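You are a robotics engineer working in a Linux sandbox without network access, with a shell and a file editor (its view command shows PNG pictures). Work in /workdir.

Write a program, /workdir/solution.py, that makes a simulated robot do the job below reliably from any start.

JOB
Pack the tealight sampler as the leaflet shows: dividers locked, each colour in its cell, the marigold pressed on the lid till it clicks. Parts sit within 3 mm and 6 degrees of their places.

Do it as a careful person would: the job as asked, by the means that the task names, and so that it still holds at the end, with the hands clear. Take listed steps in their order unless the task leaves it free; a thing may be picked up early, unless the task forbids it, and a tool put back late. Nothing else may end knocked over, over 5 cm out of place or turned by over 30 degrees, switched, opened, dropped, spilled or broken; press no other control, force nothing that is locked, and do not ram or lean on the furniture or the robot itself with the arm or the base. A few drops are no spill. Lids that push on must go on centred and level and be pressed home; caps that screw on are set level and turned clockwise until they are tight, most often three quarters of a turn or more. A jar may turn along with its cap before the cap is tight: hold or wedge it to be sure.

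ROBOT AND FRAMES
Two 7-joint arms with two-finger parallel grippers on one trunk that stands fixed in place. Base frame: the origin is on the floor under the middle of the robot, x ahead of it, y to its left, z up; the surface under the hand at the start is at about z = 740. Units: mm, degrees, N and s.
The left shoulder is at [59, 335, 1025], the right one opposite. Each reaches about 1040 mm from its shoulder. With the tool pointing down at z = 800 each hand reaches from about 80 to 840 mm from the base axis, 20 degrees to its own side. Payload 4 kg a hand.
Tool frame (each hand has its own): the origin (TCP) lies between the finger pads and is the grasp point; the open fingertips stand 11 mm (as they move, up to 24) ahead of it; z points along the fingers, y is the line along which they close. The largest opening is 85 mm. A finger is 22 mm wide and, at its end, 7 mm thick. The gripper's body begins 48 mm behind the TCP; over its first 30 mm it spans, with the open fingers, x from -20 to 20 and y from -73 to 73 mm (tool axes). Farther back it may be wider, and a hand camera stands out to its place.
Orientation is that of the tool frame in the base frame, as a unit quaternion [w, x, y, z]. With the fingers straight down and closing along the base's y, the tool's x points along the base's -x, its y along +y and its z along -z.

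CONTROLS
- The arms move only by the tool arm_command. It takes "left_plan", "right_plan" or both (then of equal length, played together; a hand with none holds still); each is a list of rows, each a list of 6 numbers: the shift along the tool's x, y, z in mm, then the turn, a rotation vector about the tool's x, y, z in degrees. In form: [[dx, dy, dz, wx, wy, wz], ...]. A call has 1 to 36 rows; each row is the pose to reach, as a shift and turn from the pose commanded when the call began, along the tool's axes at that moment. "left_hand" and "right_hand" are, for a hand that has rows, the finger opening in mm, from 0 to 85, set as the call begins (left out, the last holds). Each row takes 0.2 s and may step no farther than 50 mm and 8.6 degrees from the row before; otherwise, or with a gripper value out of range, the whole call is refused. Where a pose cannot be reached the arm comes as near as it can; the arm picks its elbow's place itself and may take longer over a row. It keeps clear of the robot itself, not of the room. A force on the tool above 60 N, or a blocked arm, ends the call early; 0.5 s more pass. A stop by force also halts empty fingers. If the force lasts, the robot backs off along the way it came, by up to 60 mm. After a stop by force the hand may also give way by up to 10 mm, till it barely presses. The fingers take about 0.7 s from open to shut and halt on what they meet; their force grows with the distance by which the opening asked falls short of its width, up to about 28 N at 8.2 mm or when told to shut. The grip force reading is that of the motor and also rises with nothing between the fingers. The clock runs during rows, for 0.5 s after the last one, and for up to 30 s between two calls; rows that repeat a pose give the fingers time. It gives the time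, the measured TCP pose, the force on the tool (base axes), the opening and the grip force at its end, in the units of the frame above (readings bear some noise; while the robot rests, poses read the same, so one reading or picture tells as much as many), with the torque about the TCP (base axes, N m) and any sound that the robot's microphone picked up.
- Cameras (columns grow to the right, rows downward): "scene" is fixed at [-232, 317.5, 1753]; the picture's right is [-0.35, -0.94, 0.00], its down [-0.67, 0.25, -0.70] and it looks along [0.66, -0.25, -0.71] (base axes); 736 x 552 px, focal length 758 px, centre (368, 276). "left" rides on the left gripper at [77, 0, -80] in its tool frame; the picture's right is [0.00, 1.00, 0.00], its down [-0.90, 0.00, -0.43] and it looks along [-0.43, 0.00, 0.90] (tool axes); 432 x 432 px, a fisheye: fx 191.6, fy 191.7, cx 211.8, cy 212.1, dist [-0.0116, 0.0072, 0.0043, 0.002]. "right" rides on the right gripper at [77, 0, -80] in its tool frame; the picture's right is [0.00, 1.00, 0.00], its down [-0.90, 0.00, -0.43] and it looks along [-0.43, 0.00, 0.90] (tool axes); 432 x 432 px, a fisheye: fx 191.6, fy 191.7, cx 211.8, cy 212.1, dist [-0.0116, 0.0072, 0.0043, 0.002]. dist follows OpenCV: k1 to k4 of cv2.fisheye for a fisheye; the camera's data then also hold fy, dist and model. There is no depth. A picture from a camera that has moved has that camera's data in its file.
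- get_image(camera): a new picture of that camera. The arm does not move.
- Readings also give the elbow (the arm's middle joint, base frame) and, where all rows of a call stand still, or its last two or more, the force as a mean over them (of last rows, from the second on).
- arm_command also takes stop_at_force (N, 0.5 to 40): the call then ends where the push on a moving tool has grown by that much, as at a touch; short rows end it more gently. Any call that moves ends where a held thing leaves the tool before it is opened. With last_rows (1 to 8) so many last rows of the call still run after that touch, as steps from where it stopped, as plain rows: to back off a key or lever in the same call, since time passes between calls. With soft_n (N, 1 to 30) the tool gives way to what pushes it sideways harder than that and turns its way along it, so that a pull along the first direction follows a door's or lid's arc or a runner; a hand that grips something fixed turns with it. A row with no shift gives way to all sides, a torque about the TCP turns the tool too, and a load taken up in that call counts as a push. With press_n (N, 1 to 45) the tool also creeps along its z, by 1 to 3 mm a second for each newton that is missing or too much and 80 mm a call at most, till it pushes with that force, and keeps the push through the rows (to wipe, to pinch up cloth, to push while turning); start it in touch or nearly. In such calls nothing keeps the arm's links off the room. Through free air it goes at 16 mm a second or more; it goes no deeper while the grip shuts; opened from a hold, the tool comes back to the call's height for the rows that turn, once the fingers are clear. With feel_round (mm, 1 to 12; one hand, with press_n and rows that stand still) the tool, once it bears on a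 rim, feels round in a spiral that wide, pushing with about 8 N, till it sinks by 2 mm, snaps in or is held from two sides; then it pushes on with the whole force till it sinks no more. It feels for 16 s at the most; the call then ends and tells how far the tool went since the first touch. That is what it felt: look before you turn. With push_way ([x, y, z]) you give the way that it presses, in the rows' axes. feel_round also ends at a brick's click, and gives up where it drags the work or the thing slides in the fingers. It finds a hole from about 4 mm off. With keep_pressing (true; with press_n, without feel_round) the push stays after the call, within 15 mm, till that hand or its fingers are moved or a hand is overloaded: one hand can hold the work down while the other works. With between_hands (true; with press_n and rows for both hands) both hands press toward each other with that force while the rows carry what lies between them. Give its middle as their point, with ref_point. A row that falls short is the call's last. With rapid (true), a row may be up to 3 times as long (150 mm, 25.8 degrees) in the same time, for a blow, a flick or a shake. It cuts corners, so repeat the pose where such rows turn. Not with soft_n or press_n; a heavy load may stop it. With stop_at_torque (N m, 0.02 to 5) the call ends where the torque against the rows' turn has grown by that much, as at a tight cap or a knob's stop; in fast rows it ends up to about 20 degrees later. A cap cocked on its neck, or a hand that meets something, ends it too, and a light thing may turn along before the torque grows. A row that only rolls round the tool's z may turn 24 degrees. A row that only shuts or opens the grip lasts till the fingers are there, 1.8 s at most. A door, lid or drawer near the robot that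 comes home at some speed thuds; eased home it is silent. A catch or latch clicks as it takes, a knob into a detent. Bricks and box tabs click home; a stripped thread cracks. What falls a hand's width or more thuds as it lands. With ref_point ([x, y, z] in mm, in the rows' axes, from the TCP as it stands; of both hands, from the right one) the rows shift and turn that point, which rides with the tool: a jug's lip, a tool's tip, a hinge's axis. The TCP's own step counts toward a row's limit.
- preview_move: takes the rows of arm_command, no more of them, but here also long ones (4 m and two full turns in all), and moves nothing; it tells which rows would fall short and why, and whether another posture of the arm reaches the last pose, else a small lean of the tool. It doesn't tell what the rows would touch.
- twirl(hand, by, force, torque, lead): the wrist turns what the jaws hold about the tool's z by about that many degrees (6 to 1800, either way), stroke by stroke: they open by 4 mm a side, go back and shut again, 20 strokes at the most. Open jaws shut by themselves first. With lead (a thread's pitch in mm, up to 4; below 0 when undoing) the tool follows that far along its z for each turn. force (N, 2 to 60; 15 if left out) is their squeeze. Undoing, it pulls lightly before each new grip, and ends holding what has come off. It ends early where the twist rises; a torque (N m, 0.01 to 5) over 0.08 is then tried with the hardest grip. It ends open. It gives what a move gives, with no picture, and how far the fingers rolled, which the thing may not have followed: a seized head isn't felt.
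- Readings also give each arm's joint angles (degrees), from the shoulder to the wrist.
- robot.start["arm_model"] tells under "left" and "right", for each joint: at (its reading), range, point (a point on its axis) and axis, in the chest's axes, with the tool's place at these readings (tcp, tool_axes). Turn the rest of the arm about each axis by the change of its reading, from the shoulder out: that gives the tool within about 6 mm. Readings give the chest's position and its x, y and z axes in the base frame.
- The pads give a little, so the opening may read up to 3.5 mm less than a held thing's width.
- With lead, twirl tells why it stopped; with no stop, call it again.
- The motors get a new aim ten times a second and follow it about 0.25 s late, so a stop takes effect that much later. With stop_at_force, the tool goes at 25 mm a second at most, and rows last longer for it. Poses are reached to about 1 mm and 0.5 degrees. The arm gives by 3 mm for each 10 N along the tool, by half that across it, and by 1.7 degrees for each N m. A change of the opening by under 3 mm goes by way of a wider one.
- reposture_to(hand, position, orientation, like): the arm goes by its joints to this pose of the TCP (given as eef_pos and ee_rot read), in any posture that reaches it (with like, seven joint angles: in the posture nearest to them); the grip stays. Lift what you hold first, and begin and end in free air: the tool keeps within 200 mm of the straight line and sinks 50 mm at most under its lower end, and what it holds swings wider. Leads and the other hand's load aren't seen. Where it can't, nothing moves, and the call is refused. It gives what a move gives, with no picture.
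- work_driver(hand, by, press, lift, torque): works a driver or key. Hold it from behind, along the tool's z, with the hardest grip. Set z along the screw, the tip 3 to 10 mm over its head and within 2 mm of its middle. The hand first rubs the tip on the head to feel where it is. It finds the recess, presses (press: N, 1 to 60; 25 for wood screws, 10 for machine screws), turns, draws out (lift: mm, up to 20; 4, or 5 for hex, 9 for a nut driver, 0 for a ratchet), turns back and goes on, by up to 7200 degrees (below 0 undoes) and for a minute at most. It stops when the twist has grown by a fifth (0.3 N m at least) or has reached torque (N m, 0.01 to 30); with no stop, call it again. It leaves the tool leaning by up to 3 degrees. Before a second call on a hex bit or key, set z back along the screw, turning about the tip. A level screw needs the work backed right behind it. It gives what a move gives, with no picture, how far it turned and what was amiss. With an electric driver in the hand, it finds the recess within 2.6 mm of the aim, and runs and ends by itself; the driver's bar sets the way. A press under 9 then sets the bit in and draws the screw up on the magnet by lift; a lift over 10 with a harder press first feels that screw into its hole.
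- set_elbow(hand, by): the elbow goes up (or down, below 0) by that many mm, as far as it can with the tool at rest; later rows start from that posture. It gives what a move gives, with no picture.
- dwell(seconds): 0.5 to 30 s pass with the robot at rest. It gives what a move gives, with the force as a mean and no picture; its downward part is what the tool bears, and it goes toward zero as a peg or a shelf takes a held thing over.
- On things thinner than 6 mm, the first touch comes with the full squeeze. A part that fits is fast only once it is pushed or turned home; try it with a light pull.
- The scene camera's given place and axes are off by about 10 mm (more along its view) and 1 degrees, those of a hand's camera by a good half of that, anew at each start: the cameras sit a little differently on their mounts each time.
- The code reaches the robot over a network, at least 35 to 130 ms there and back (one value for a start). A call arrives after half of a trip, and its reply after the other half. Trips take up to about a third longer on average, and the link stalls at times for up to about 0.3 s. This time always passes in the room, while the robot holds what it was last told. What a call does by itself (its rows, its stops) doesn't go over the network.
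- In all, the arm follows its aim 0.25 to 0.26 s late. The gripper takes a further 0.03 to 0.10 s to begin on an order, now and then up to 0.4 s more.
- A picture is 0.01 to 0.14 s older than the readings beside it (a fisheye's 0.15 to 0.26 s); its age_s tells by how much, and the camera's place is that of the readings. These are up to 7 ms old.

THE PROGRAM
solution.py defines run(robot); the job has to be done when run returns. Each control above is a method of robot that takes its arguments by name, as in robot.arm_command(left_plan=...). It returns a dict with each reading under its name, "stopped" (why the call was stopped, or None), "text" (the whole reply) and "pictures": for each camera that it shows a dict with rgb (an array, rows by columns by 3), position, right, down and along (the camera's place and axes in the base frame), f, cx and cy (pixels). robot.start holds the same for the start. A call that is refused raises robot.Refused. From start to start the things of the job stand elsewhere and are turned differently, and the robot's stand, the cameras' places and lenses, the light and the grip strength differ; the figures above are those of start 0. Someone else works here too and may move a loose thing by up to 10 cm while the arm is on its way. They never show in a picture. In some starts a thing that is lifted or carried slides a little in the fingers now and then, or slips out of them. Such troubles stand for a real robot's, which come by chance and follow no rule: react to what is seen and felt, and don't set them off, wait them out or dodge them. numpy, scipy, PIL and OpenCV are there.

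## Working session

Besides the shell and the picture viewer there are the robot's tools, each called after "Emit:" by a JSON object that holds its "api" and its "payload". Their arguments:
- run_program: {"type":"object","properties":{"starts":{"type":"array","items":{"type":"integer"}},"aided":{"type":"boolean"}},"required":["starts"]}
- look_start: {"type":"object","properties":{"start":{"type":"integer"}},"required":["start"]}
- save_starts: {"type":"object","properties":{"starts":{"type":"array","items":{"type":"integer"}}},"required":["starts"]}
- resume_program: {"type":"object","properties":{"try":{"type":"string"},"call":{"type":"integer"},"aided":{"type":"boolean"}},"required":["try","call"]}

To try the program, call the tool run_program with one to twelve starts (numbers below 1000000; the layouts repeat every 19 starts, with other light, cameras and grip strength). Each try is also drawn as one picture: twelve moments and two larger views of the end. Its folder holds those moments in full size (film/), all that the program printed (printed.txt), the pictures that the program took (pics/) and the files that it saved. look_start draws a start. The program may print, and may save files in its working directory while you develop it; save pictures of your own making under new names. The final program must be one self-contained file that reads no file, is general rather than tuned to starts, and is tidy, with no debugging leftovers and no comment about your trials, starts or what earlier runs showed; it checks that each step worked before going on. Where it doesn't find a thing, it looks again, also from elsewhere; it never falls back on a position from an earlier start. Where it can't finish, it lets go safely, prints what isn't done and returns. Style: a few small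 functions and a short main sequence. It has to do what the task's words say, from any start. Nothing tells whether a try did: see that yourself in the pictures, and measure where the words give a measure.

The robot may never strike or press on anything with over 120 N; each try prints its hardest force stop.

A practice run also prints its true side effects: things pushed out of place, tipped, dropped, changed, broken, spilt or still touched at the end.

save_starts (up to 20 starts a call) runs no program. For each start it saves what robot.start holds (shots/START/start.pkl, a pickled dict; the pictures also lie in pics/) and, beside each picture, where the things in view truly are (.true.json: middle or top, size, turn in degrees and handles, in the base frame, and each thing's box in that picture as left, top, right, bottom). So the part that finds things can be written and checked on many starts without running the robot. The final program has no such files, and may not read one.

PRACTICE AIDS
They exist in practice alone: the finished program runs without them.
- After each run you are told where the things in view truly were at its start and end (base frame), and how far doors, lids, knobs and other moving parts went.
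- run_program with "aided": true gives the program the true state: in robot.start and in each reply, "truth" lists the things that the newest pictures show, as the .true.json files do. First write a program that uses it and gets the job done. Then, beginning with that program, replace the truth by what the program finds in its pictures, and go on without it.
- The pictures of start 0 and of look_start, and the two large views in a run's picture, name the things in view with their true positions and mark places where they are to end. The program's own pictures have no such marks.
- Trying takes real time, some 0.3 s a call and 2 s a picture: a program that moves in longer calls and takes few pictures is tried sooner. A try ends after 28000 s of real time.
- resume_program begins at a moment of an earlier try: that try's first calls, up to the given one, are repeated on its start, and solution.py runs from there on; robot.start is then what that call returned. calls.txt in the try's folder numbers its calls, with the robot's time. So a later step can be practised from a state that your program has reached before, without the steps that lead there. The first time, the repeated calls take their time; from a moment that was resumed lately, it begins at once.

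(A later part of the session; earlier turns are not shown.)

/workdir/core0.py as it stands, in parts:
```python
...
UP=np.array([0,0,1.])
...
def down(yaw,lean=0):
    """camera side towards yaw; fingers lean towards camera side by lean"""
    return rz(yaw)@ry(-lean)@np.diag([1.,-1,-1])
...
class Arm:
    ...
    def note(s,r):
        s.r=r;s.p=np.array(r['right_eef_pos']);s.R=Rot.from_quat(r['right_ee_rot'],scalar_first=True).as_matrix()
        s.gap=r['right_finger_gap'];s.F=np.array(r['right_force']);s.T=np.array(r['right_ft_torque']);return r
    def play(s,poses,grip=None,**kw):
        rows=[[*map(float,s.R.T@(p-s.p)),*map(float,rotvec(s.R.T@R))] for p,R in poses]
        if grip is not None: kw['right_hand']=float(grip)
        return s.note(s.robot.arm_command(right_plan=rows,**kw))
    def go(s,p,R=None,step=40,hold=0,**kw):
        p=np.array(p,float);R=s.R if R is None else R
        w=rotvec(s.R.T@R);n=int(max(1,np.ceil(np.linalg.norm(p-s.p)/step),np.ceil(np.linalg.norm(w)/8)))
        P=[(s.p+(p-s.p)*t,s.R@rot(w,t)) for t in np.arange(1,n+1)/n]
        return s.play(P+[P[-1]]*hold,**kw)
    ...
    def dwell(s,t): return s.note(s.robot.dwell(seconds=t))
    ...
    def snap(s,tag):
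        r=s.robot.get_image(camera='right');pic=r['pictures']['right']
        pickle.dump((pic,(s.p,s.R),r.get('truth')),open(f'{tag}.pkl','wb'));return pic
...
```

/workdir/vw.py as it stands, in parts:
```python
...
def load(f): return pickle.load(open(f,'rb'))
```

View /workdir/v/a.png

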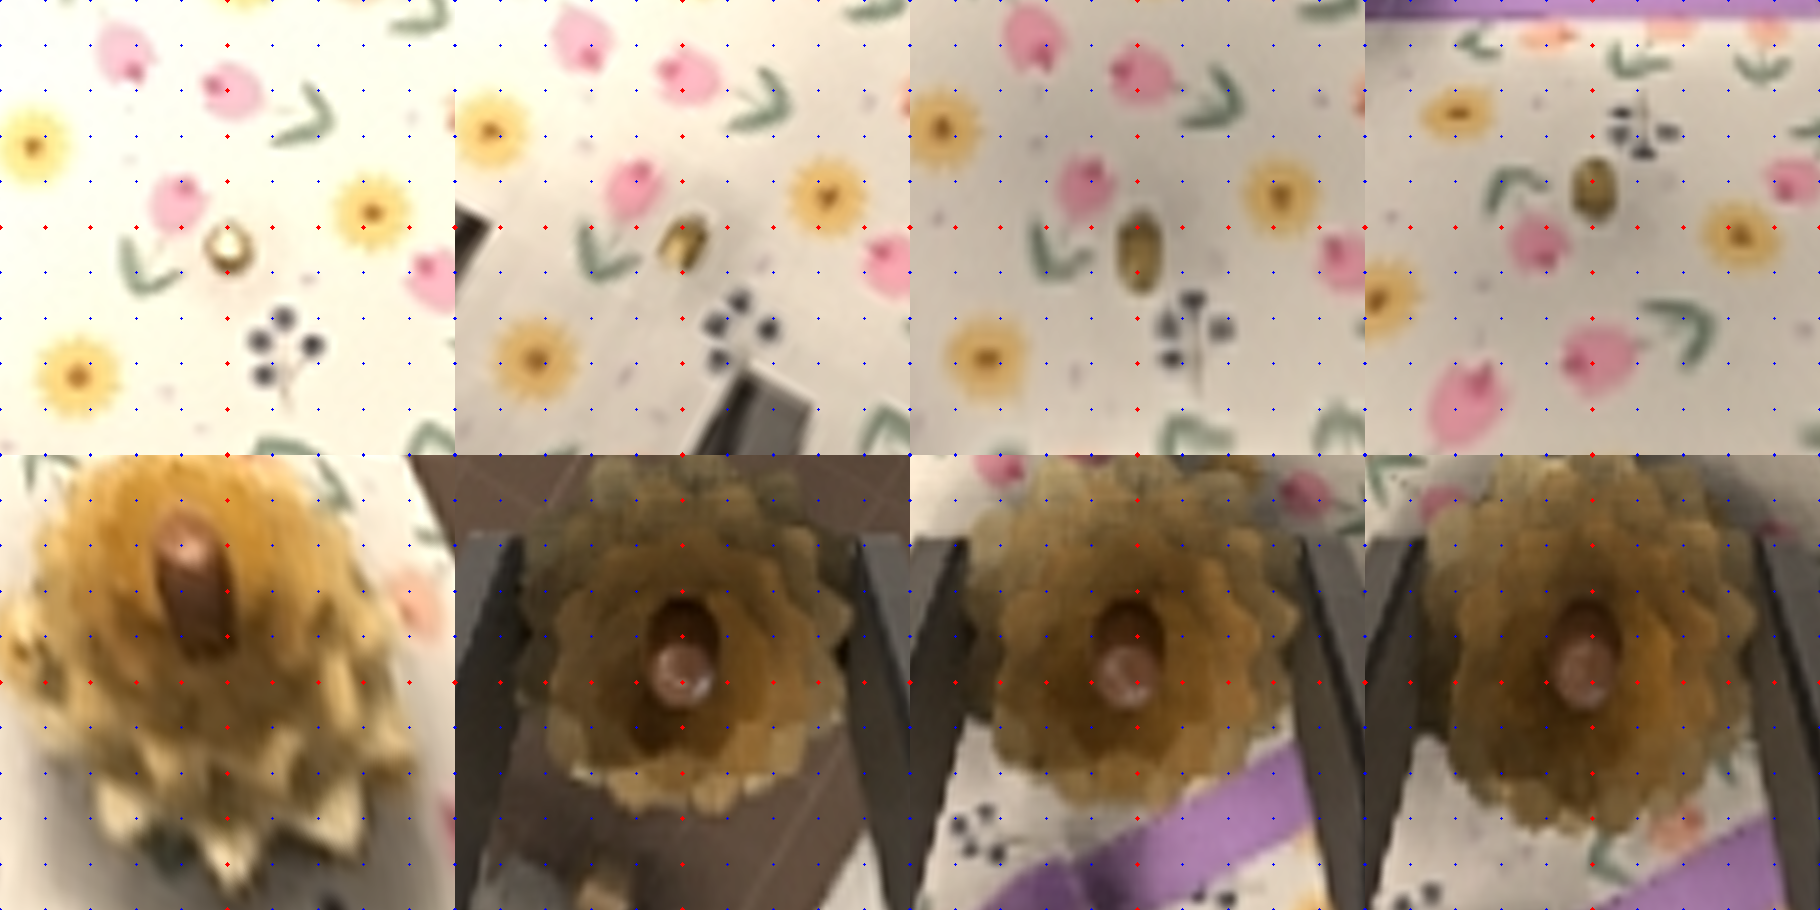

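```bash
cd /workdir; ls; cat core0.py; cat exp3.py
```

```text
cal0.py
core0.py
exp1.py
exp2.py
exp3.py
lib0.py
meas.py
mont.py
pics
pm.py
runs
shots
solution.py
start0
v
vw.py
import numpy as np, cv2, pickle, time
from scipy.spatial.transform import Rotation as Rot
np.set_printoptions(precision=2,suppress=True,linewidth=200)
UP=np.array([0,0,1.])
SHOULDER=np.array([60,-330,1025.]);UPPER,FORE,HAND=421.,314.5,309.5
def rot(axis,deg): return Rot.from_rotvec(np.radians(deg)*np.asarray(axis,float)).as_matrix()
def rz(a): return rot(UP,a)
def ry(a): return rot([0,1,0],a)
def rx(a): return rot([1,0,0],a)
def rotvec(R): return np.degrees(Rot.from_matrix(R).as_rotvec())
def down(yaw,lean=0):
    """camera side towards yaw; fingers lean towards camera side by lean"""
    return rz(yaw)@ry(-lean)@np.diag([1.,-1,-1])
def ik(p,R):
    w=p-HAND*R[:,2]-SHOULDER;d=np.linalg.norm(w)
    q1=np.degrees(np.arctan2(w[1],w[0]))
    dd=np.clip(d,UPPER-FORE+1,UPPER+FORE-1e-3)
    q4=np.degrees(np.arccos((dd*dd-UPPER**2-FORE**2)/(2*UPPER*FORE)))
    q2=np.degrees(np.arccos(w[2]/d)-np.arccos((dd*dd+UPPER**2-FORE**2)/(2*UPPER*dd)))
    q567=Rot.from_matrix((rz(q1)@ry(q2+q4)).T@R@rz(180)).as_euler('ZYZ',degrees=True)
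    return np.array([q1,q2,0,q4,*q567]),d
def fk(q):
    A=rz(q[0])@ry(q[1]);B=A@ry(q[3]);R=B@rz(q[4])@ry(q[5])@rz(q[6]-180)
    return SHOULDER+UPPER*A[:,2]+FORE*B[:,2]+HAND*R[:,2],R
class Arm:
    def __init__(s,robot): s.robot=robot;s.note(robot.start)
    def note(s,r):
        s.r=r;s.p=np.array(r['right_eef_pos']);s.R=Rot.from_quat(r['right_ee_rot'],scalar_first=True).as_matrix()
        s.gap=r['right_finger_gap'];s.F=np.array(r['right_force']);s.T=np.array(r['right_ft_torque']);return r
    def play(s,poses,grip=None,**kw):
        rows=[[*map(float,s.R.T@(p-s.p)),*map(float,rotvec(s.R.T@R))] for p,R in poses]
        if grip is not None: kw['right_hand']=float(grip)
        return s.note(s.robot.arm_command(right_plan=rows,**kw))
    def go(s,p,R=None,step=40,hold=0,**kw):
        p=np.array(p,float);R=s.R if R is None else R
        w=rotvec(s.R.T@R);n=int(max(1,np.ceil(np.linalg.norm(p-s.p)/step),np.ceil(np.linalg.norm(w)/8)))
        P=[(s.p+(p-s.p)*t,s.R@rot(w,t)) for t in np.arange(1,n+1)/n]
        return s.play(P+[P[-1]]*hold,**kw)
    def reposture(s,p,R):
        q=ik(np.array(p,float),R)[0]*[1,1,1,1,-1,1,-1]
        return s.note(s.robot.reposture_to(hand='right',position=list(map(float,p)),orientation=Rot.from_matrix(R).as_quat(scalar_first=True).tolist(),like=q.tolist()))
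    def dwell(s,t): return s.note(s.robot.dwell(seconds=t))
    def err(s,p,R): return np.r_[s.p-p,rotvec(s.R@R.T)]
    def snap(s,tag):
        r=s.robot.get_image(camera='right');pic=r['pictures']['right']
        pickle.dump((pic,(s.p,s.R),r.get('truth')),open(f'{tag}.pkl','wb'));return pic
def view(target,yaw,lean,dist,off=0):
    R=down(yaw,lean);a=np.radians(25.5-off)
    return np.array(target,float)-R@(np.array([77,0,-80.])+dist*np.array([-np.sin(a),0,np.cos(a)])),R
LOG=open('log.txt','w')
def log(*a): print(*a,file=LOG,flush=True)
def st(a,tag):
    extra={k:v for k,v in a.r.items() if not k.startswith(('left_','right_','right j','stopped','text','clock','chest','pictures'))}
    log(tag,a.p,'F',a.F,'gap',a.gap,a.r['right_grip_force'],'|',(a.r['stopped'] or '')[:45],extra or '')
def precise(a,p,R):
    a.go(p,R,hold=1)
    for i in range(2):
        e=a.err(p,R)
        if abs(e[:2]).max()<.35 and abs(e[3:]).max()<.2:break
        a.go(a.p-e[:3]*.6,rot(e[3:],-.6)@a.R,hold=1)
def run(robot):
    a=Arm(robot)
    tray=np.array([453.9,-398.9,0]);ty=-90.15
    c=np.array([310.8,-762.5,762.6]);R=down(-60);p=c+UP*(24-6)
    a.go(p+UP*70,R,grip=24);precise(a,p+UP*14,R)
    for g in (0,60,44,34,24,14):
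        a.go(p+UP*14,R,grip=g,hold=2)
        a.go(p-UP*(16 if g>50 else 12),step=1.5,stop_at_force=3.5);st(a,f'm touch {g}')
    a.snap('ma');a.go(a.p+UP*1)
    a.go(a.p,grip=0,hold=3);st(a,'shut');rel=a.R.T@(c-a.p);a.go(a.p+UP*70,step=15,hold=1);st(a,'up');a.snap('mb')
    R=down(-30);p=tray+[41.4,-62.2,770.5+14.6]-R@rel
    a.go(p+UP*45,R);precise(a,p+UP*10,R);a.snap('mc');log(a.err(p,R))
    for f in (3,5,10,20):
        a.go(a.p-UP*(16 if f==3 else 10),step=1,stop_at_force=f);st(a,f'press{f}');log(a.err(p,R))
    a.snap('md')
    a.go(a.p,grip=18,hold=1);a.go(a.p+UP*40,hold=1);a.snap('me')
    p,R=view(tray+[40,-60,775],0,-35,130,0);a.go(p+UP*20,R,grip=85,hold=2);a.snap('mf')
    p,R=view(tray+[40,-60,775],-20,45,230,-40);a.go(a.p+UP*30);a.go([330,-400,830],down(-20,20));a.go([350,-410,800],down(-20,35),hold=2);a.snap('mg')
```

```bash
cd /workdir; cat cal0.py; cat meas.py; cat vw.py; cat pm.py; cat mont.py; cat runs/010_start6/calls.txt | tail -30
```

```text
exec(open('core0.py').read())
from scipy.optimize import least_squares
from scipy.ndimage import map_coordinates, gaussian_filter1d
import sys,glob
def project(pic,P,cal):
    Rc=np.array([pic['right'],pic['down'],pic['along']])
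    q=((P-pic['position'])@Rc.T-cal[:3])@rot(cal[3:6],1)
    r=np.hypot(q[...,0],q[...,1])+1e-9
    t=np.arctan2(r,q[...,2]);k=pic['dist'];t2=t*t
    td=t*(1+t2*(k[0]+t2*(k[1]+t2*(k[2]+t2*k[3]))))*(1+cal[6]/100)
    return np.stack([pic['f']*td*q[...,0]/r+pic['cx']+cal[7],pic['fy']*td*q[...,1]/r+pic['cy']+cal[8]],-1)
def rect(a,b,n=24):
    t=np.linspace(-.92,.92,n);o=np.ones(n);z=0*o
    P=np.vstack([np.c_[a*t,b*o,z],np.c_[a*t,-b*o,z],np.c_[a*o,b*t,z],np.c_[-a*o,b*t,z]])
    N=np.vstack([np.c_[z,o,z],np.c_[z,-o,z],np.c_[o,z,z],np.c_[-o,z,z]])
    return P,N
def model(x):
    P,N=rect(x[4]/2,x[5]/2);R=rz(x[3]);return P@R.T+x[:3],N@R.T
def run(d,free,verbose=False,use=None):
    V=[pickle.load(open(f,'rb')) for f in sorted(glob.glob(d+'/cal?.pkl'))]
    if use: V=[V[i] for i in use]
    t=V[0][2][0];pics=[v[0] for v in V]
    x=np.r_[t['centre'][:2],769,t['yaw'],188,137,0,np.zeros(9)];x0=x.copy()
    sig=np.array([50,50,5,10,free[0],free[0],1,6,6,6,1,1,1,free[1],free[2],free[2]])
    G=[p['rgb'].astype(np.float32).mean(2) for p in pics]
    for rng in (14,10,6,3,2,2):
        obs=[]
        for p,g in zip(pics,G):
            P,N=model(x);u=project(p,P,x[7:]);tn=project(p,P+np.cross(UP,N),x[7:])-u
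            n=tn[:,::-1]*[1,-1];n/=np.linalg.norm(n,axis=1)[:,None];n*=np.sign(((project(p,P+N,x[7:])-u)*n).sum(1))[:,None]
            s=np.arange(-rng-1,rng+1.01,.25);U=u[:,None]+n[:,None]*s[None,:,None]
            prof=map_coordinates(g,[U[...,1],U[...,0]],order=3,mode='nearest')
            gr=-gaussian_filter1d(prof,2,axis=1,order=1)*4
            k=np.clip(gr[:,4:-4].argmax(1)+4,1,len(s)-2);i=np.arange(len(k))
            a,b,c=gr[i,k-1],gr[i,k],gr[i,k+1];off=s[k]+.25*np.clip(.5*(a-c)/np.minimum(a-2*b+c,-1e-6),-1,1)
            ok=(((P-p['position'])*N).sum(1)>0)&(b>10)&(np.hypot(*(u-[212,212]).T)<200)&((u[:,1]<235)|((abs(u[:,0]-212)<60)&(u[:,1]<325)))
            obs.append((ok,(u+n*off[:,None])[ok],n[ok]))
        def res(x):
            P,_=model(x)
            return np.concatenate([((project(p,P[ok],x[7:])-u)*n).sum(1)+x[6] for p,(ok,u,n) in zip(pics,obs)]+[(x-x0)/sig*.3])
        r=least_squares(res,x,loss='cauchy',f_scale=rng/6,x_scale=sig);x=r.x
    e=r.fun[:-len(x)]
    print(d[-8:],x[:7],x[7:],'mad %.3f n %d'%(np.median(abs(e)),len(e)))
    if verbose:
        k=0
        for ok,u,n in obs:
            ee=np.full(96,np.nan);ee[ok]=e[k:k+ok.sum()];k+=ok.sum();print('   ',np.array([np.nanmedian(v) if np.isfinite(v).any() else np.nan for v in ee.reshape(4,-1)]))
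    return x
if __name__=='__main__':
  for s in (6,14,4):
    d=f'runs/006_start{s}'
    run(d,[1e-3,1e-3,1e-3]);run(d,[2,1e-3,1e-3],1);run(d,[2,2,1e-3]);run(d,[2,2,2]);run(d,[1e-3,1e-3,1e-3],use=[2,4,5])
from cal0 import *
from mont import mont
cal=np.array([2.27,4.99,-0.21,0.02,0.25,-0.5,0.33,0,0])
def L(f): return pickle.load(open(f,'rb'))[0]
def plane(pic,c,ex,ey,hx,hy,res,grid=5):
    u=np.arange(-hx,hx,res);v=np.arange(-hy,hy,res)
    P=np.array(c,float)+u[None,:,None]*np.array(ex)+v[:,None,None]*np.array(ey)
    m=project(pic,P,cal).astype(np.float32)
    im=cv2.remap(pic['rgb'],m[...,0],m[...,1],cv2.INTER_CUBIC)[...,::-1].copy()
    for a in np.arange(-100,101,grid):
        for b in np.arange(-100,101,grid):
            cv2.circle(im,(int((a+hx)/res),int((b+hy)/res)),2 if a==0 or b==0 else 1,(0,0,255) if a==0 or b==0 else (255,0,0),-1)
    return im
def tri(obs,x0):
    r=least_squares(lambda X:np.concatenate([project(p,X,cal)-u for p,u in obs]),x0);return r.x,abs(r.fun).max()
if __name__=='__main__':
    c={i:L(f'runs/005_start6/c{i}.pkl') for i in range(9)};b6=L('runs/003_start6/b6.pkl')
    f=lambda cc,h,x,y:np.array([cc[0]-h+(x+.5)*2*h/450-.5,cc[1]-h+(y+.5)*2*h/450-.5])
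    print('stud',tri([(c[5],f((115,175),30,135,222)),(c[6],f((198,180),25,226,222))],[519,-721,760]))
    print('knob top',tri([(c[7],f((205,148),45,223,234)),(c[8],f((205,200),45,220,198)),(c[4],f((374,95),30,272,220))],[310,-759,760]))
    print('petal',tri([(c[7],f((205,148),45,53,222)),(c[8],f((205,200),45,62,212))],[310,-759,760]),tri([(c[7],f((205,148),45,398,238)),(c[8],f((205,200),45,382,230))],[310,-759,760]))
    pics=[c[4],c[5],c[6],b6]
    def model(x):
        P,N=rect(x[4]/2,x[5]/2);R=rz(x[3]);return P@R.T+x[:3],N@R.T
    x=np.array([482,-653,760,90,194,143.])
    for rng in (10,6,3,2):
        obs=[]
        for p in pics:
            g=p['rgb'].astype(np.float32).mean(2)
            P,N=model(x);u=project(p,P,cal);tn=project(p,P+np.cross(UP,N),cal)-u
            n=tn[:,::-1]*[1,-1];n/=np.linalg.norm(n,axis=1)[:,None];n*=np.sign(((project(p,P+N,cal)-u)*n).sum(1))[:,None]
            s=np.arange(-rng-1,rng+1.01,.25);U=u[:,None]+n[:,None]*s[None,:,None]
            gr=-gaussian_filter1d(map_coordinates(g,[U[...,1],U[...,0]],order=3,mode='nearest'),2,axis=1,order=1)*4
            k=gr[:,4:-4].argmax(1)+4
            ok=(gr.max(1)>20)&(np.hypot(*(u-[212,212]).T)<200)&((u[:,1]<235)|((abs(u[:,0]-212)<60)&(u[:,1]<325)))
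            obs.append((ok,(u+n*s[k][:,None])[ok],n[ok]))
        r=least_squares(lambda x:np.concatenate([((project(p,model(x)[0][ok],cal)-u)*n).sum(1) for p,(ok,u,n) in zip(pics,obs)]),x,loss='cauchy',f_scale=rng/6);x=r.x
    print('lid',x,np.median(abs(r.fun)))
    C=x[:3]
    mont([plane(c[4],C+UP*h,[0,-1,0],[-1,0,0],45,22,.1) for h in (0,12,16,20)]+[plane(c[5],C+[-d,0,10],[0,-1,0],[0,0,-1],45,22,.1) for d in (7,10)]+[plane(c[6],C+UP*h,[0,-1,0],[-1,0,0],45,22,.1) for h in (12,16)],'v/a.png',2)
import numpy as np,cv2,pickle
def proj(pic,P):
    Rc=np.array([pic['right'],pic['down'],pic['along']]);q=(P-pic['position'])@Rc.T
    r=np.hypot(q[...,0],q[...,1])+1e-9
    if 'dist' not in pic: return np.stack([pic['f']*q[...,0]/q[...,2]+pic['cx'],pic['f']*q[...,1]/q[...,2]+pic['cy']],-1)
    t=np.arctan2(r,q[...,2]);k=pic['dist'];t2=t*t
    td=t*(1+t2*(k[0]+t2*(k[1]+t2*(k[2]+t2*k[3]))))
    return np.stack([pic['f']*td*q[...,0]/r+pic['cx'],pic['fy']*td*q[...,1]/r+pic['cy']],-1)
def ortho(pic,c,half,res,ex=(0,-1,0),ey=(-1,0,0)):
    hx,hy=(half,half) if np.isscalar(half) else half
    u=np.arange(-hx,hx,res);v=np.arange(-hy,hy,res)
    P=np.array(c,float)+u[None,:,None]*np.array(ex)+v[:,None,None]*np.array(ey)
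    m=proj(pic,P).astype(np.float32)
    return cv2.remap(pic['rgb'],m[...,0],m[...,1],cv2.INTER_CUBIC)[...,::-1].copy()
def load(f): return pickle.load(open(f,'rb'))
import sys,pickle,cv2
from mont import mont
ims=[]
for f in sys.argv[3:]:
    im=pickle.load(open(f,'rb'))[0]['rgb'][...,::-1].copy();cv2.putText(im,f.split('/')[-1][:-4],(3,14),0,0.5,(0,255,255),1);ims.append(im)
mont(ims,'v/a.png',int(sys.argv[1]),float(sys.argv[2]))
import sys,cv2,numpy as np
def mont(files,out,cols,scale=1.0,crop=None):
    ims=[]
    for f in files:
        im=cv2.imread(f) if isinstance(f,str) else f
        if crop: im=im[crop[1]:crop[3],crop[0]:crop[2]]
        im=cv2.resize(im,None,fx=scale,fy=scale,interpolation=cv2.INTER_CUBIC if scale>1 else cv2.INTER_AREA)
        if isinstance(f,str): cv2.putText(im,f[-28:],(3,14),0,0.45,(0,255,255),1)
        ims.append(im)
    h=max(i.shape[0] for i in ims);w=max(i.shape[1] for i in ims)
    rows=(len(ims)+cols-1)//cols
    M=np.zeros((rows*h,cols*w,3),np.uint8)
    for k,i in enumerate(ims): M[k//cols*h:k//cols*h+i.shape[0],k%cols*w:k%cols*w+i.shape[1]]=i
    cv2.imwrite(out,M)
if __name__=='__main__':
    mont(sys.argv[4:],sys.argv[1],int(sys.argv[2]),float(sys.argv[3]))
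30 48.8 s arm_command
31 52.8 s arm_command
32 53.9 s arm_command
33 57.9 s arm_command
34 59.1 s arm_command
35 63.2 s arm_command
36 63.2 s get_image
37 64.0 s arm_command
38 65.4 s arm_command
39 67.1 s arm_command
40 67.2 s get_image
41 69.7 s arm_command
42 70.6 s arm_command
43 71.6 s arm_command
44 72.5 s arm_command
45 72.6 s get_image
46 75.1 s arm_command
47 76.6 s arm_command
48 78.5 s arm_command
49 81.1 s arm_command
50 81.1 s get_image
51 82.9 s arm_command
52 83.9 s arm_command
53 83.9 s get_image
54 86.1 s arm_command
55 86.2 s get_image
56 86.9 s arm_command
57 89.4 s arm_command
58 90.4 s arm_command
59 90.5 s get_image
```

```bash
cd /workdir; cat > exp4.py <<'EOF'
LOG=open('log.txt','w')
def log(*a): print(*a,file=LOG,flush=True)
def st(a,tag):
    extra={k:v for k,v in a.r.items() if not k.startswith(('left_','right_','right j','stopped','text','clock','chest','pictures','truth','arm_model'))}
    log(tag,a.p,'F',a.F,'T',a.T,'gap',a.gap,a.r['right_grip_force'],'|',(a.r['stopped'] or '')[:245],extra or '')
class Arm2(Arm):
    def __init__(s,robot):
        s.robot=robot;s.note(robot.dwell(seconds=.5))
def run(robot):
    a=Arm2(robot);st(a,'start')
    p=a.p.copy();R=a.R.copy()
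    a.go(p+[-3,0,0],R,hold=1);st(a,'shift')
    a.go(a.p-UP*16,step=1,stop_at_force=3);st(a,'touch');a.snap('ma')
    a.play([(a.p,a.R)]*10,press_n=25,feel_round=4);st(a,'feel');log(a.r['text']);a.snap('mb')
    a.play([(a.p,a.R)]*10,press_n=30);st(a,'press');log(a.r['text']);a.snap('mc')
    a.go(a.p+UP*4,step=1,stop_at_force=3);st(a,'pull')
    a.go(a.p,grip=60,hold=1);a.go(a.p+UP*40,hold=1);a.snap('me')
    a.go(a.p+UP*30);a.go([330,-400,830],down(-20,20));a.go([350,-410,800],down(-20,35),hold=2);a.snap('mg')
EOF
cat core0.py exp4.py > solution.py
```

```text
(no output)
```

Emit:
{"api": "resume_program", "payload": {"try": "runs/010_start6", "call": 45}}

```text
start 6: the program ran to its end; ended at 92 s after 16 calls; force stops 0; side effects: none; picture: runs/011_start6/film.png
truly, at the start (base frame, mm): sampler tray middle [454.0, -400.0, 758.0], turned -90.0 degrees; long divider middle [284.0, -400.0, 760.0], turned -90.0 degrees; long divider middle [324.0, -400.0, 760.0], turned -90.0 degrees; short divider middle [319.0, -573.0, 760.0], turned 0.0 degrees; short divider middle [319.0, -615.0, 760.0], turned 0.0 degrees; short divider middle [319.0, -657.0, 760.0], turned 0.0 degrees; rose tealight middle [569.0, -36.0, 756.0], turned -18.0 degrees; lavender tealight middle [375.0, -192.0, 756.0], turned -164.0 degrees; mint tealight middle [565.0, -147.0, 756.0], turned -180.0 degrees; rose tealight middle [506.0, -237.0, 756.0], turned -86.0 degrees; lavender tealight middle [263.0, -263.0, 756.0], turned -164.0 degrees; mint tealight middle [393.0, -250.0, 756.0], turned -177.0 degrees; mint tealight middle [232.0, -41.0, 756.0], turned 62.0 degrees; lavender tealight middle [557.0, -350.0, 756.0], turned -84.0 degrees; rose tealight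 middle [455.0, -16.0, 756.0], turned -19.0 degrees; mint tealight middle [318.0, -36.0, 756.0], turned -3.0 degrees
truly, at the end (base frame, mm): sampler tray middle [455.0, -400.0, 758.0], turned -90.0 degrees; long divider middle [284.0, -400.0, 760.0], turned -90.0 degrees; long divider middle [324.0, -400.0, 760.0], turned -90.0 degrees; short divider middle [319.0, -573.0, 760.0], turned 0.0 degrees; short divider middle [319.0, -615.0, 760.0], turned 0.0 degrees; short divider middle [319.0, -657.0, 760.0], turned 0.0 degrees; rose tealight middle [569.0, -36.0, 756.0], turned -18.0 degrees; lavender tealight middle [375.0, -192.0, 756.0], turned -164.0 degrees; mint tealight middle [565.0, -147.0, 756.0], turned -180.0 degrees; rose tealight middle [506.0, -237.0, 756.0], turned -86.0 degrees; lavender tealight middle [263.0, -263.0, 756.0], turned -164.0 degrees; mint tealight middle [393.0, -250.0, 756.0], turned -177.0 degrees; mint tealight middle [232.0, -41.0, 756.0], turned 62.0 degrees; lavender tealight middle [557.0, -350.0, 756.0], turned -84.0 degrees; rose tealight middle [455.0, -16.0, 756.0], turned -19.0 degrees; mint tealight middle [318.0, -36.0, 756.0], turned -3.0 degrees
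```

```bash
cd /workdir; cat runs/011_start6/log.txt; python3 pm.py 3 1 runs/011_start6/m?.pkl
```

```text
start [ 495.6 -461.6  807. ] F [-0.5  0.1 -0.3] T [-0.01 -0.02  0.05] gap 40.7 24.8 |  
shift [ 492.7 -460.9  808. ] F [-0.3 -0.2  0.2] T [-0.02 -0.02  0.01] gap 40.7 25.1 |  
touch [ 492.5 -460.6  800.8] F [ 0.5 -0.1 -0.2] T [0.01 0.01 0.  ] gap 40.7 24.9 | stopped in row 10 (right hand): the force on the tool changed by as much as was asked; the commanded pose now lies on the row's line, as far along as the tool got 
feel [ 488.6 -460.2  796.6] F [ 0.2 -1.  -0.2] T [-0.04 -0.04  0.02] gap 40.7 25.1 | stopped in row 10 (right hand): it sank and bears again, or is held from two sides; the commanded pose is now the measured one {'the right tool went since the first touch': [-4.3, 0.6, -3.8], 'heard': 'snap'}
clock: 81.5
left_eef_pos: [375.8, -17.6, 1023.8]
left_ee_rot: [0.0, 0.0, 1.0, 0.0]
left_force: [-0.2, -0.4, -0.4]
left_mean force: [-0.07, 0.04, -0.12]
left_ft_torque: [0.0, -0.02, -0.02]
left_finger_gap: 85.1
left_grip_force: 0.1
left_joint angles: [43.1, 23.4, -6.8, 81.1, 2.8, 75.6, 129.9]
left_elbow: [183.0, 220.0, 1408.0]
right_eef_pos: [488.6, -460.2, 796.6]
right_ee_rot: [0.004, 0.966, -0.258, 0.002]
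right_force: [0.2, -1.0, -0.2]
right_mean force: [-0.89, 0.52, 8.28]
right_ft_torque: [-0.04, -0.04, 0.02]
right_finger_gap: 40.7
right_grip_force: 25.1
right_joint angles: [-22.6, 38.3, -8.7, 105.0, 9.8, 37.2, -21.9]
right_elbow: [297.2, -435.6, 1358.6]
right joints allow a turn about the tool's z of: [220.0, -250.0]
the right tool went since the first touch: [-4.3, 0.6, -3.8]
chest position: [-0.1, 0.2, 1024.8]
chest axes: [[1.0, 0.0, 0.0], [0.0, 1.0, 0.0], [0.0, 0.0, 1.0]]
heard: snap
stopped in row 10 (right hand): it sank and bears again, or is held from two sides; the commanded pose is now the measured one
press [ 490.6 -461.   792.5] F [-5.8  3.  29.7] T [0.11 0.08 0.11] gap 40.7 24.4 |  
clock: 84.1
left_eef_pos: [375.2, -17.3, 1024.1]
left_ee_rot: [0.0, 0.0, 1.0, 0.0]
left_force: [0.4, -0.3, -0.1]
left_mean force: [0.06, 0.04, 0.18]
left_ft_torque: [0.02, 0.03, 0.04]
left_finger_gap: 85.1
left_grip_force: 0.0
left_joint angles: [43.1, 23.4, -6.8, 81.1, 2.8, 75.6, 129.9]
left_elbow: [183.0, 220.0, 1408.0]
right_eef_pos: [490.6, -461.0, 792.5]
right_ee_rot: [0.004, 0.967, -0.256, 0.006]
right_force: [-5.8, 3.0, 29.7]
right_mean force: [-6.04, 1.45, 25.06]
right_ft_torque: [0.11, 0.08, 0.11]
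right_finger_gap: 40.7
right_grip_force: 24.4
right_joint angles: [-22.6, 38.9, -8.6, 105.1, 9.9, 36.1, -21.8]
right_elbow: [300.5, -437.8, 1349.7]
right joints allow a turn about the tool's z of: [220.0, -250.0]
chest position: [-0.7, 0.5, 1024.8]
chest axes: [[1.0, 0.0, 0.0006], [0.0, 1.0, -0.0005], [-0.0006, 0.0005, 1.0]]
pull [ 491.  -461.1  792.6] F [-2.6  0.9 21. ] T [ 0.09 -0.01  0.06] gap 40.7 24.7 |  
```

View /workdir/v/a.png

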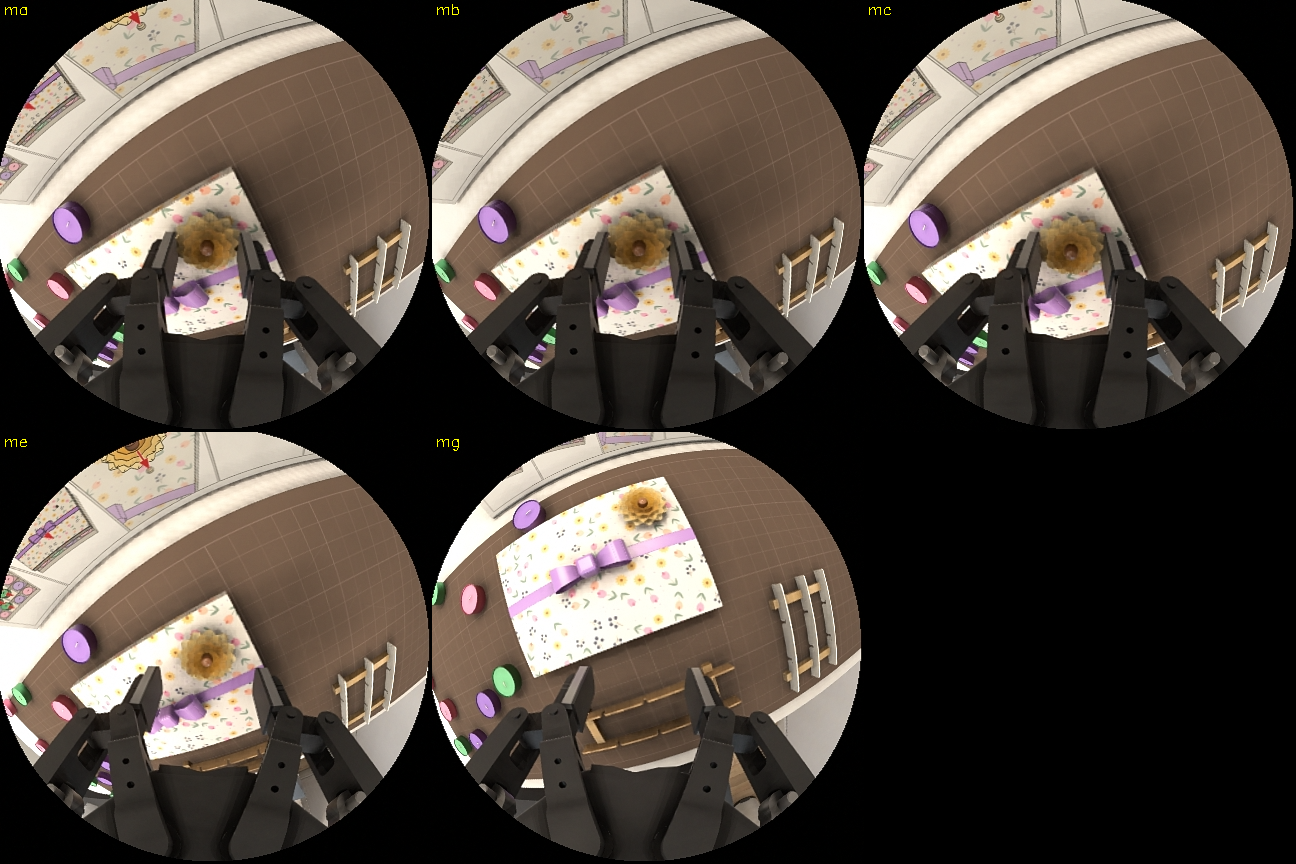

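```bash
cd /workdir; ls shots/0 shots/0/pics; python3 - <<'EOF'
import json,glob,numpy as np
for s in range(19):
    T={}
    for f in glob.glob(f'shots/{s}/pics/*.true.json'):
        d=json.load(open(f))
        L=d if isinstance(d,list) else d.get('things',d)
        for t in L: T[(t['name'],tuple(t['centre']))]=t
    P=np.array([k[1] for k in T]);tr=[t for t in T.values() if 'tray' in t['name']][0]
    tl=np.array([k[1] for k in T if 'tealight' in k[0]])
    r=np.hypot(tl[:,0]-60,tl[:,1]+330);az=np.degrees(np.arctan2(tl[:,1]+330,tl[:,0]-60))
    print(s,len(T),'tray',tr['centre'][:2],tr['yaw'],'x',P[:,0].min(),P[:,0].max(),'y',P[:,1].min(),P[:,1].max(),'tl r %.0f %.0f az %.0f %.0f'%(r.min(),r.max(),az.min(),az.max()))
print(tr)
EOF
python3 mont.py v/a.png 4 0.9 $(for s in 0 2 7 8 10 12 14 17; do echo shots/$s/pics/000_right.png; done)
```

```text
shots/0:
pics
start.pkl

shots/0/pics:
000_left.json
000_left.png
000_left.true.json
000_right.json
000_right.png
000_right.true.json
000_scene.json
000_scene.png
000_scene.true.json
0 16 tray [710.0, -68.0] -45.0 x 315.0 796.0 y -345.0 278.0 tl r 415 779 az 31 52
1 16 tray [484.0, -515.0] 78.0 x 221.0 585.0 y -707.0 -64.0 tl r 185 570 az -54 56
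2 16 tray [454.0, -450.0] -90.0 x 217.0 577.0 y -707.0 -87.0 tl r 158 534 az -27 49
3 16 tray [493.0, -414.0] 6.0 x 274.0 646.0 y -707.0 -76.0 tl r 218 608 az -11 39
4 16 tray [550.0, -429.0] -94.0 x 323.0 686.0 y -657.0 1.0 tl r 264 664 az -4 47
5 16 tray [460.0, -433.0] 13.0 x 217.0 648.0 y -707.0 -54.0 tl r 157 629 az -1 51
6 16 tray [454.0, -400.0] -90.0 x 232.0 569.0 y -657.0 -16.0 tl r 214 588 az -2 59
7 16 tray [694.0, 35.0] 50.0 x 302.0 796.0 y -274.0 334.0 tl r 478 815 az 29 62
8 16 tray [713.0, 64.0] 13.0 x 378.0 791.0 y -198.0 371.0 tl r 550 854 az 43 63
9 16 tray [710.0, -68.0] -45.0 x 308.0 796.0 y -345.0 210.0 tl r 455 778 az 30 57
10 16 tray [504.0, 0.0] -90.0 x 274.0 644.0 y -257.0 394.0 tl r 325 851 az 45 67
11 16 tray [733.0, -53.0] -27.0 x 393.0 796.0 y -345.0 213.0 tl r 433 784 az 4 57
12 16 tray [514.0, -357.0] 3.0 x 284.0 637.0 y -657.0 -1.0 tl r 230 607 az -18 44
13 16 tray [479.0, -499.0] 4.0 x 223.0 529.0 y -707.0 -63.0 tl r 244 536 az -45 49
14 16 tray [466.0, -478.0] 66.0 x 224.0 591.0 y -707.0 -83.0 tl r 174 571 az -51 47
15 16 tray [509.0, -433.0] 6.0 x 272.0 638.0 y -707.0 -53.0 tl r 240 599 az 11 47
16 16 tray [733.0, -42.0] 138.0 x 414.0 796.0 y -345.0 295.0 tl r 477 807 az 14 55
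17 16 tray [743.0, -71.0] 125.0 x 314.0 796.0 y -345.0 255.0 tl r 427 752 az 16 55
18 16 tray [490.0, -477.0] 97.0 x 271.0 644.0 y -707.0 -85.0 tl r 216 617 az 2 39
{'name': 'sampler tray', 'centre': [490.0, -477.0, 758.0], 'size': [188.0, 137.0, 21.0], 'yaw': 97.0, 'tilt': 0, 'foot_top_z': [748.0, 769.0], 'box': [26, 182, 83, 240]}
```

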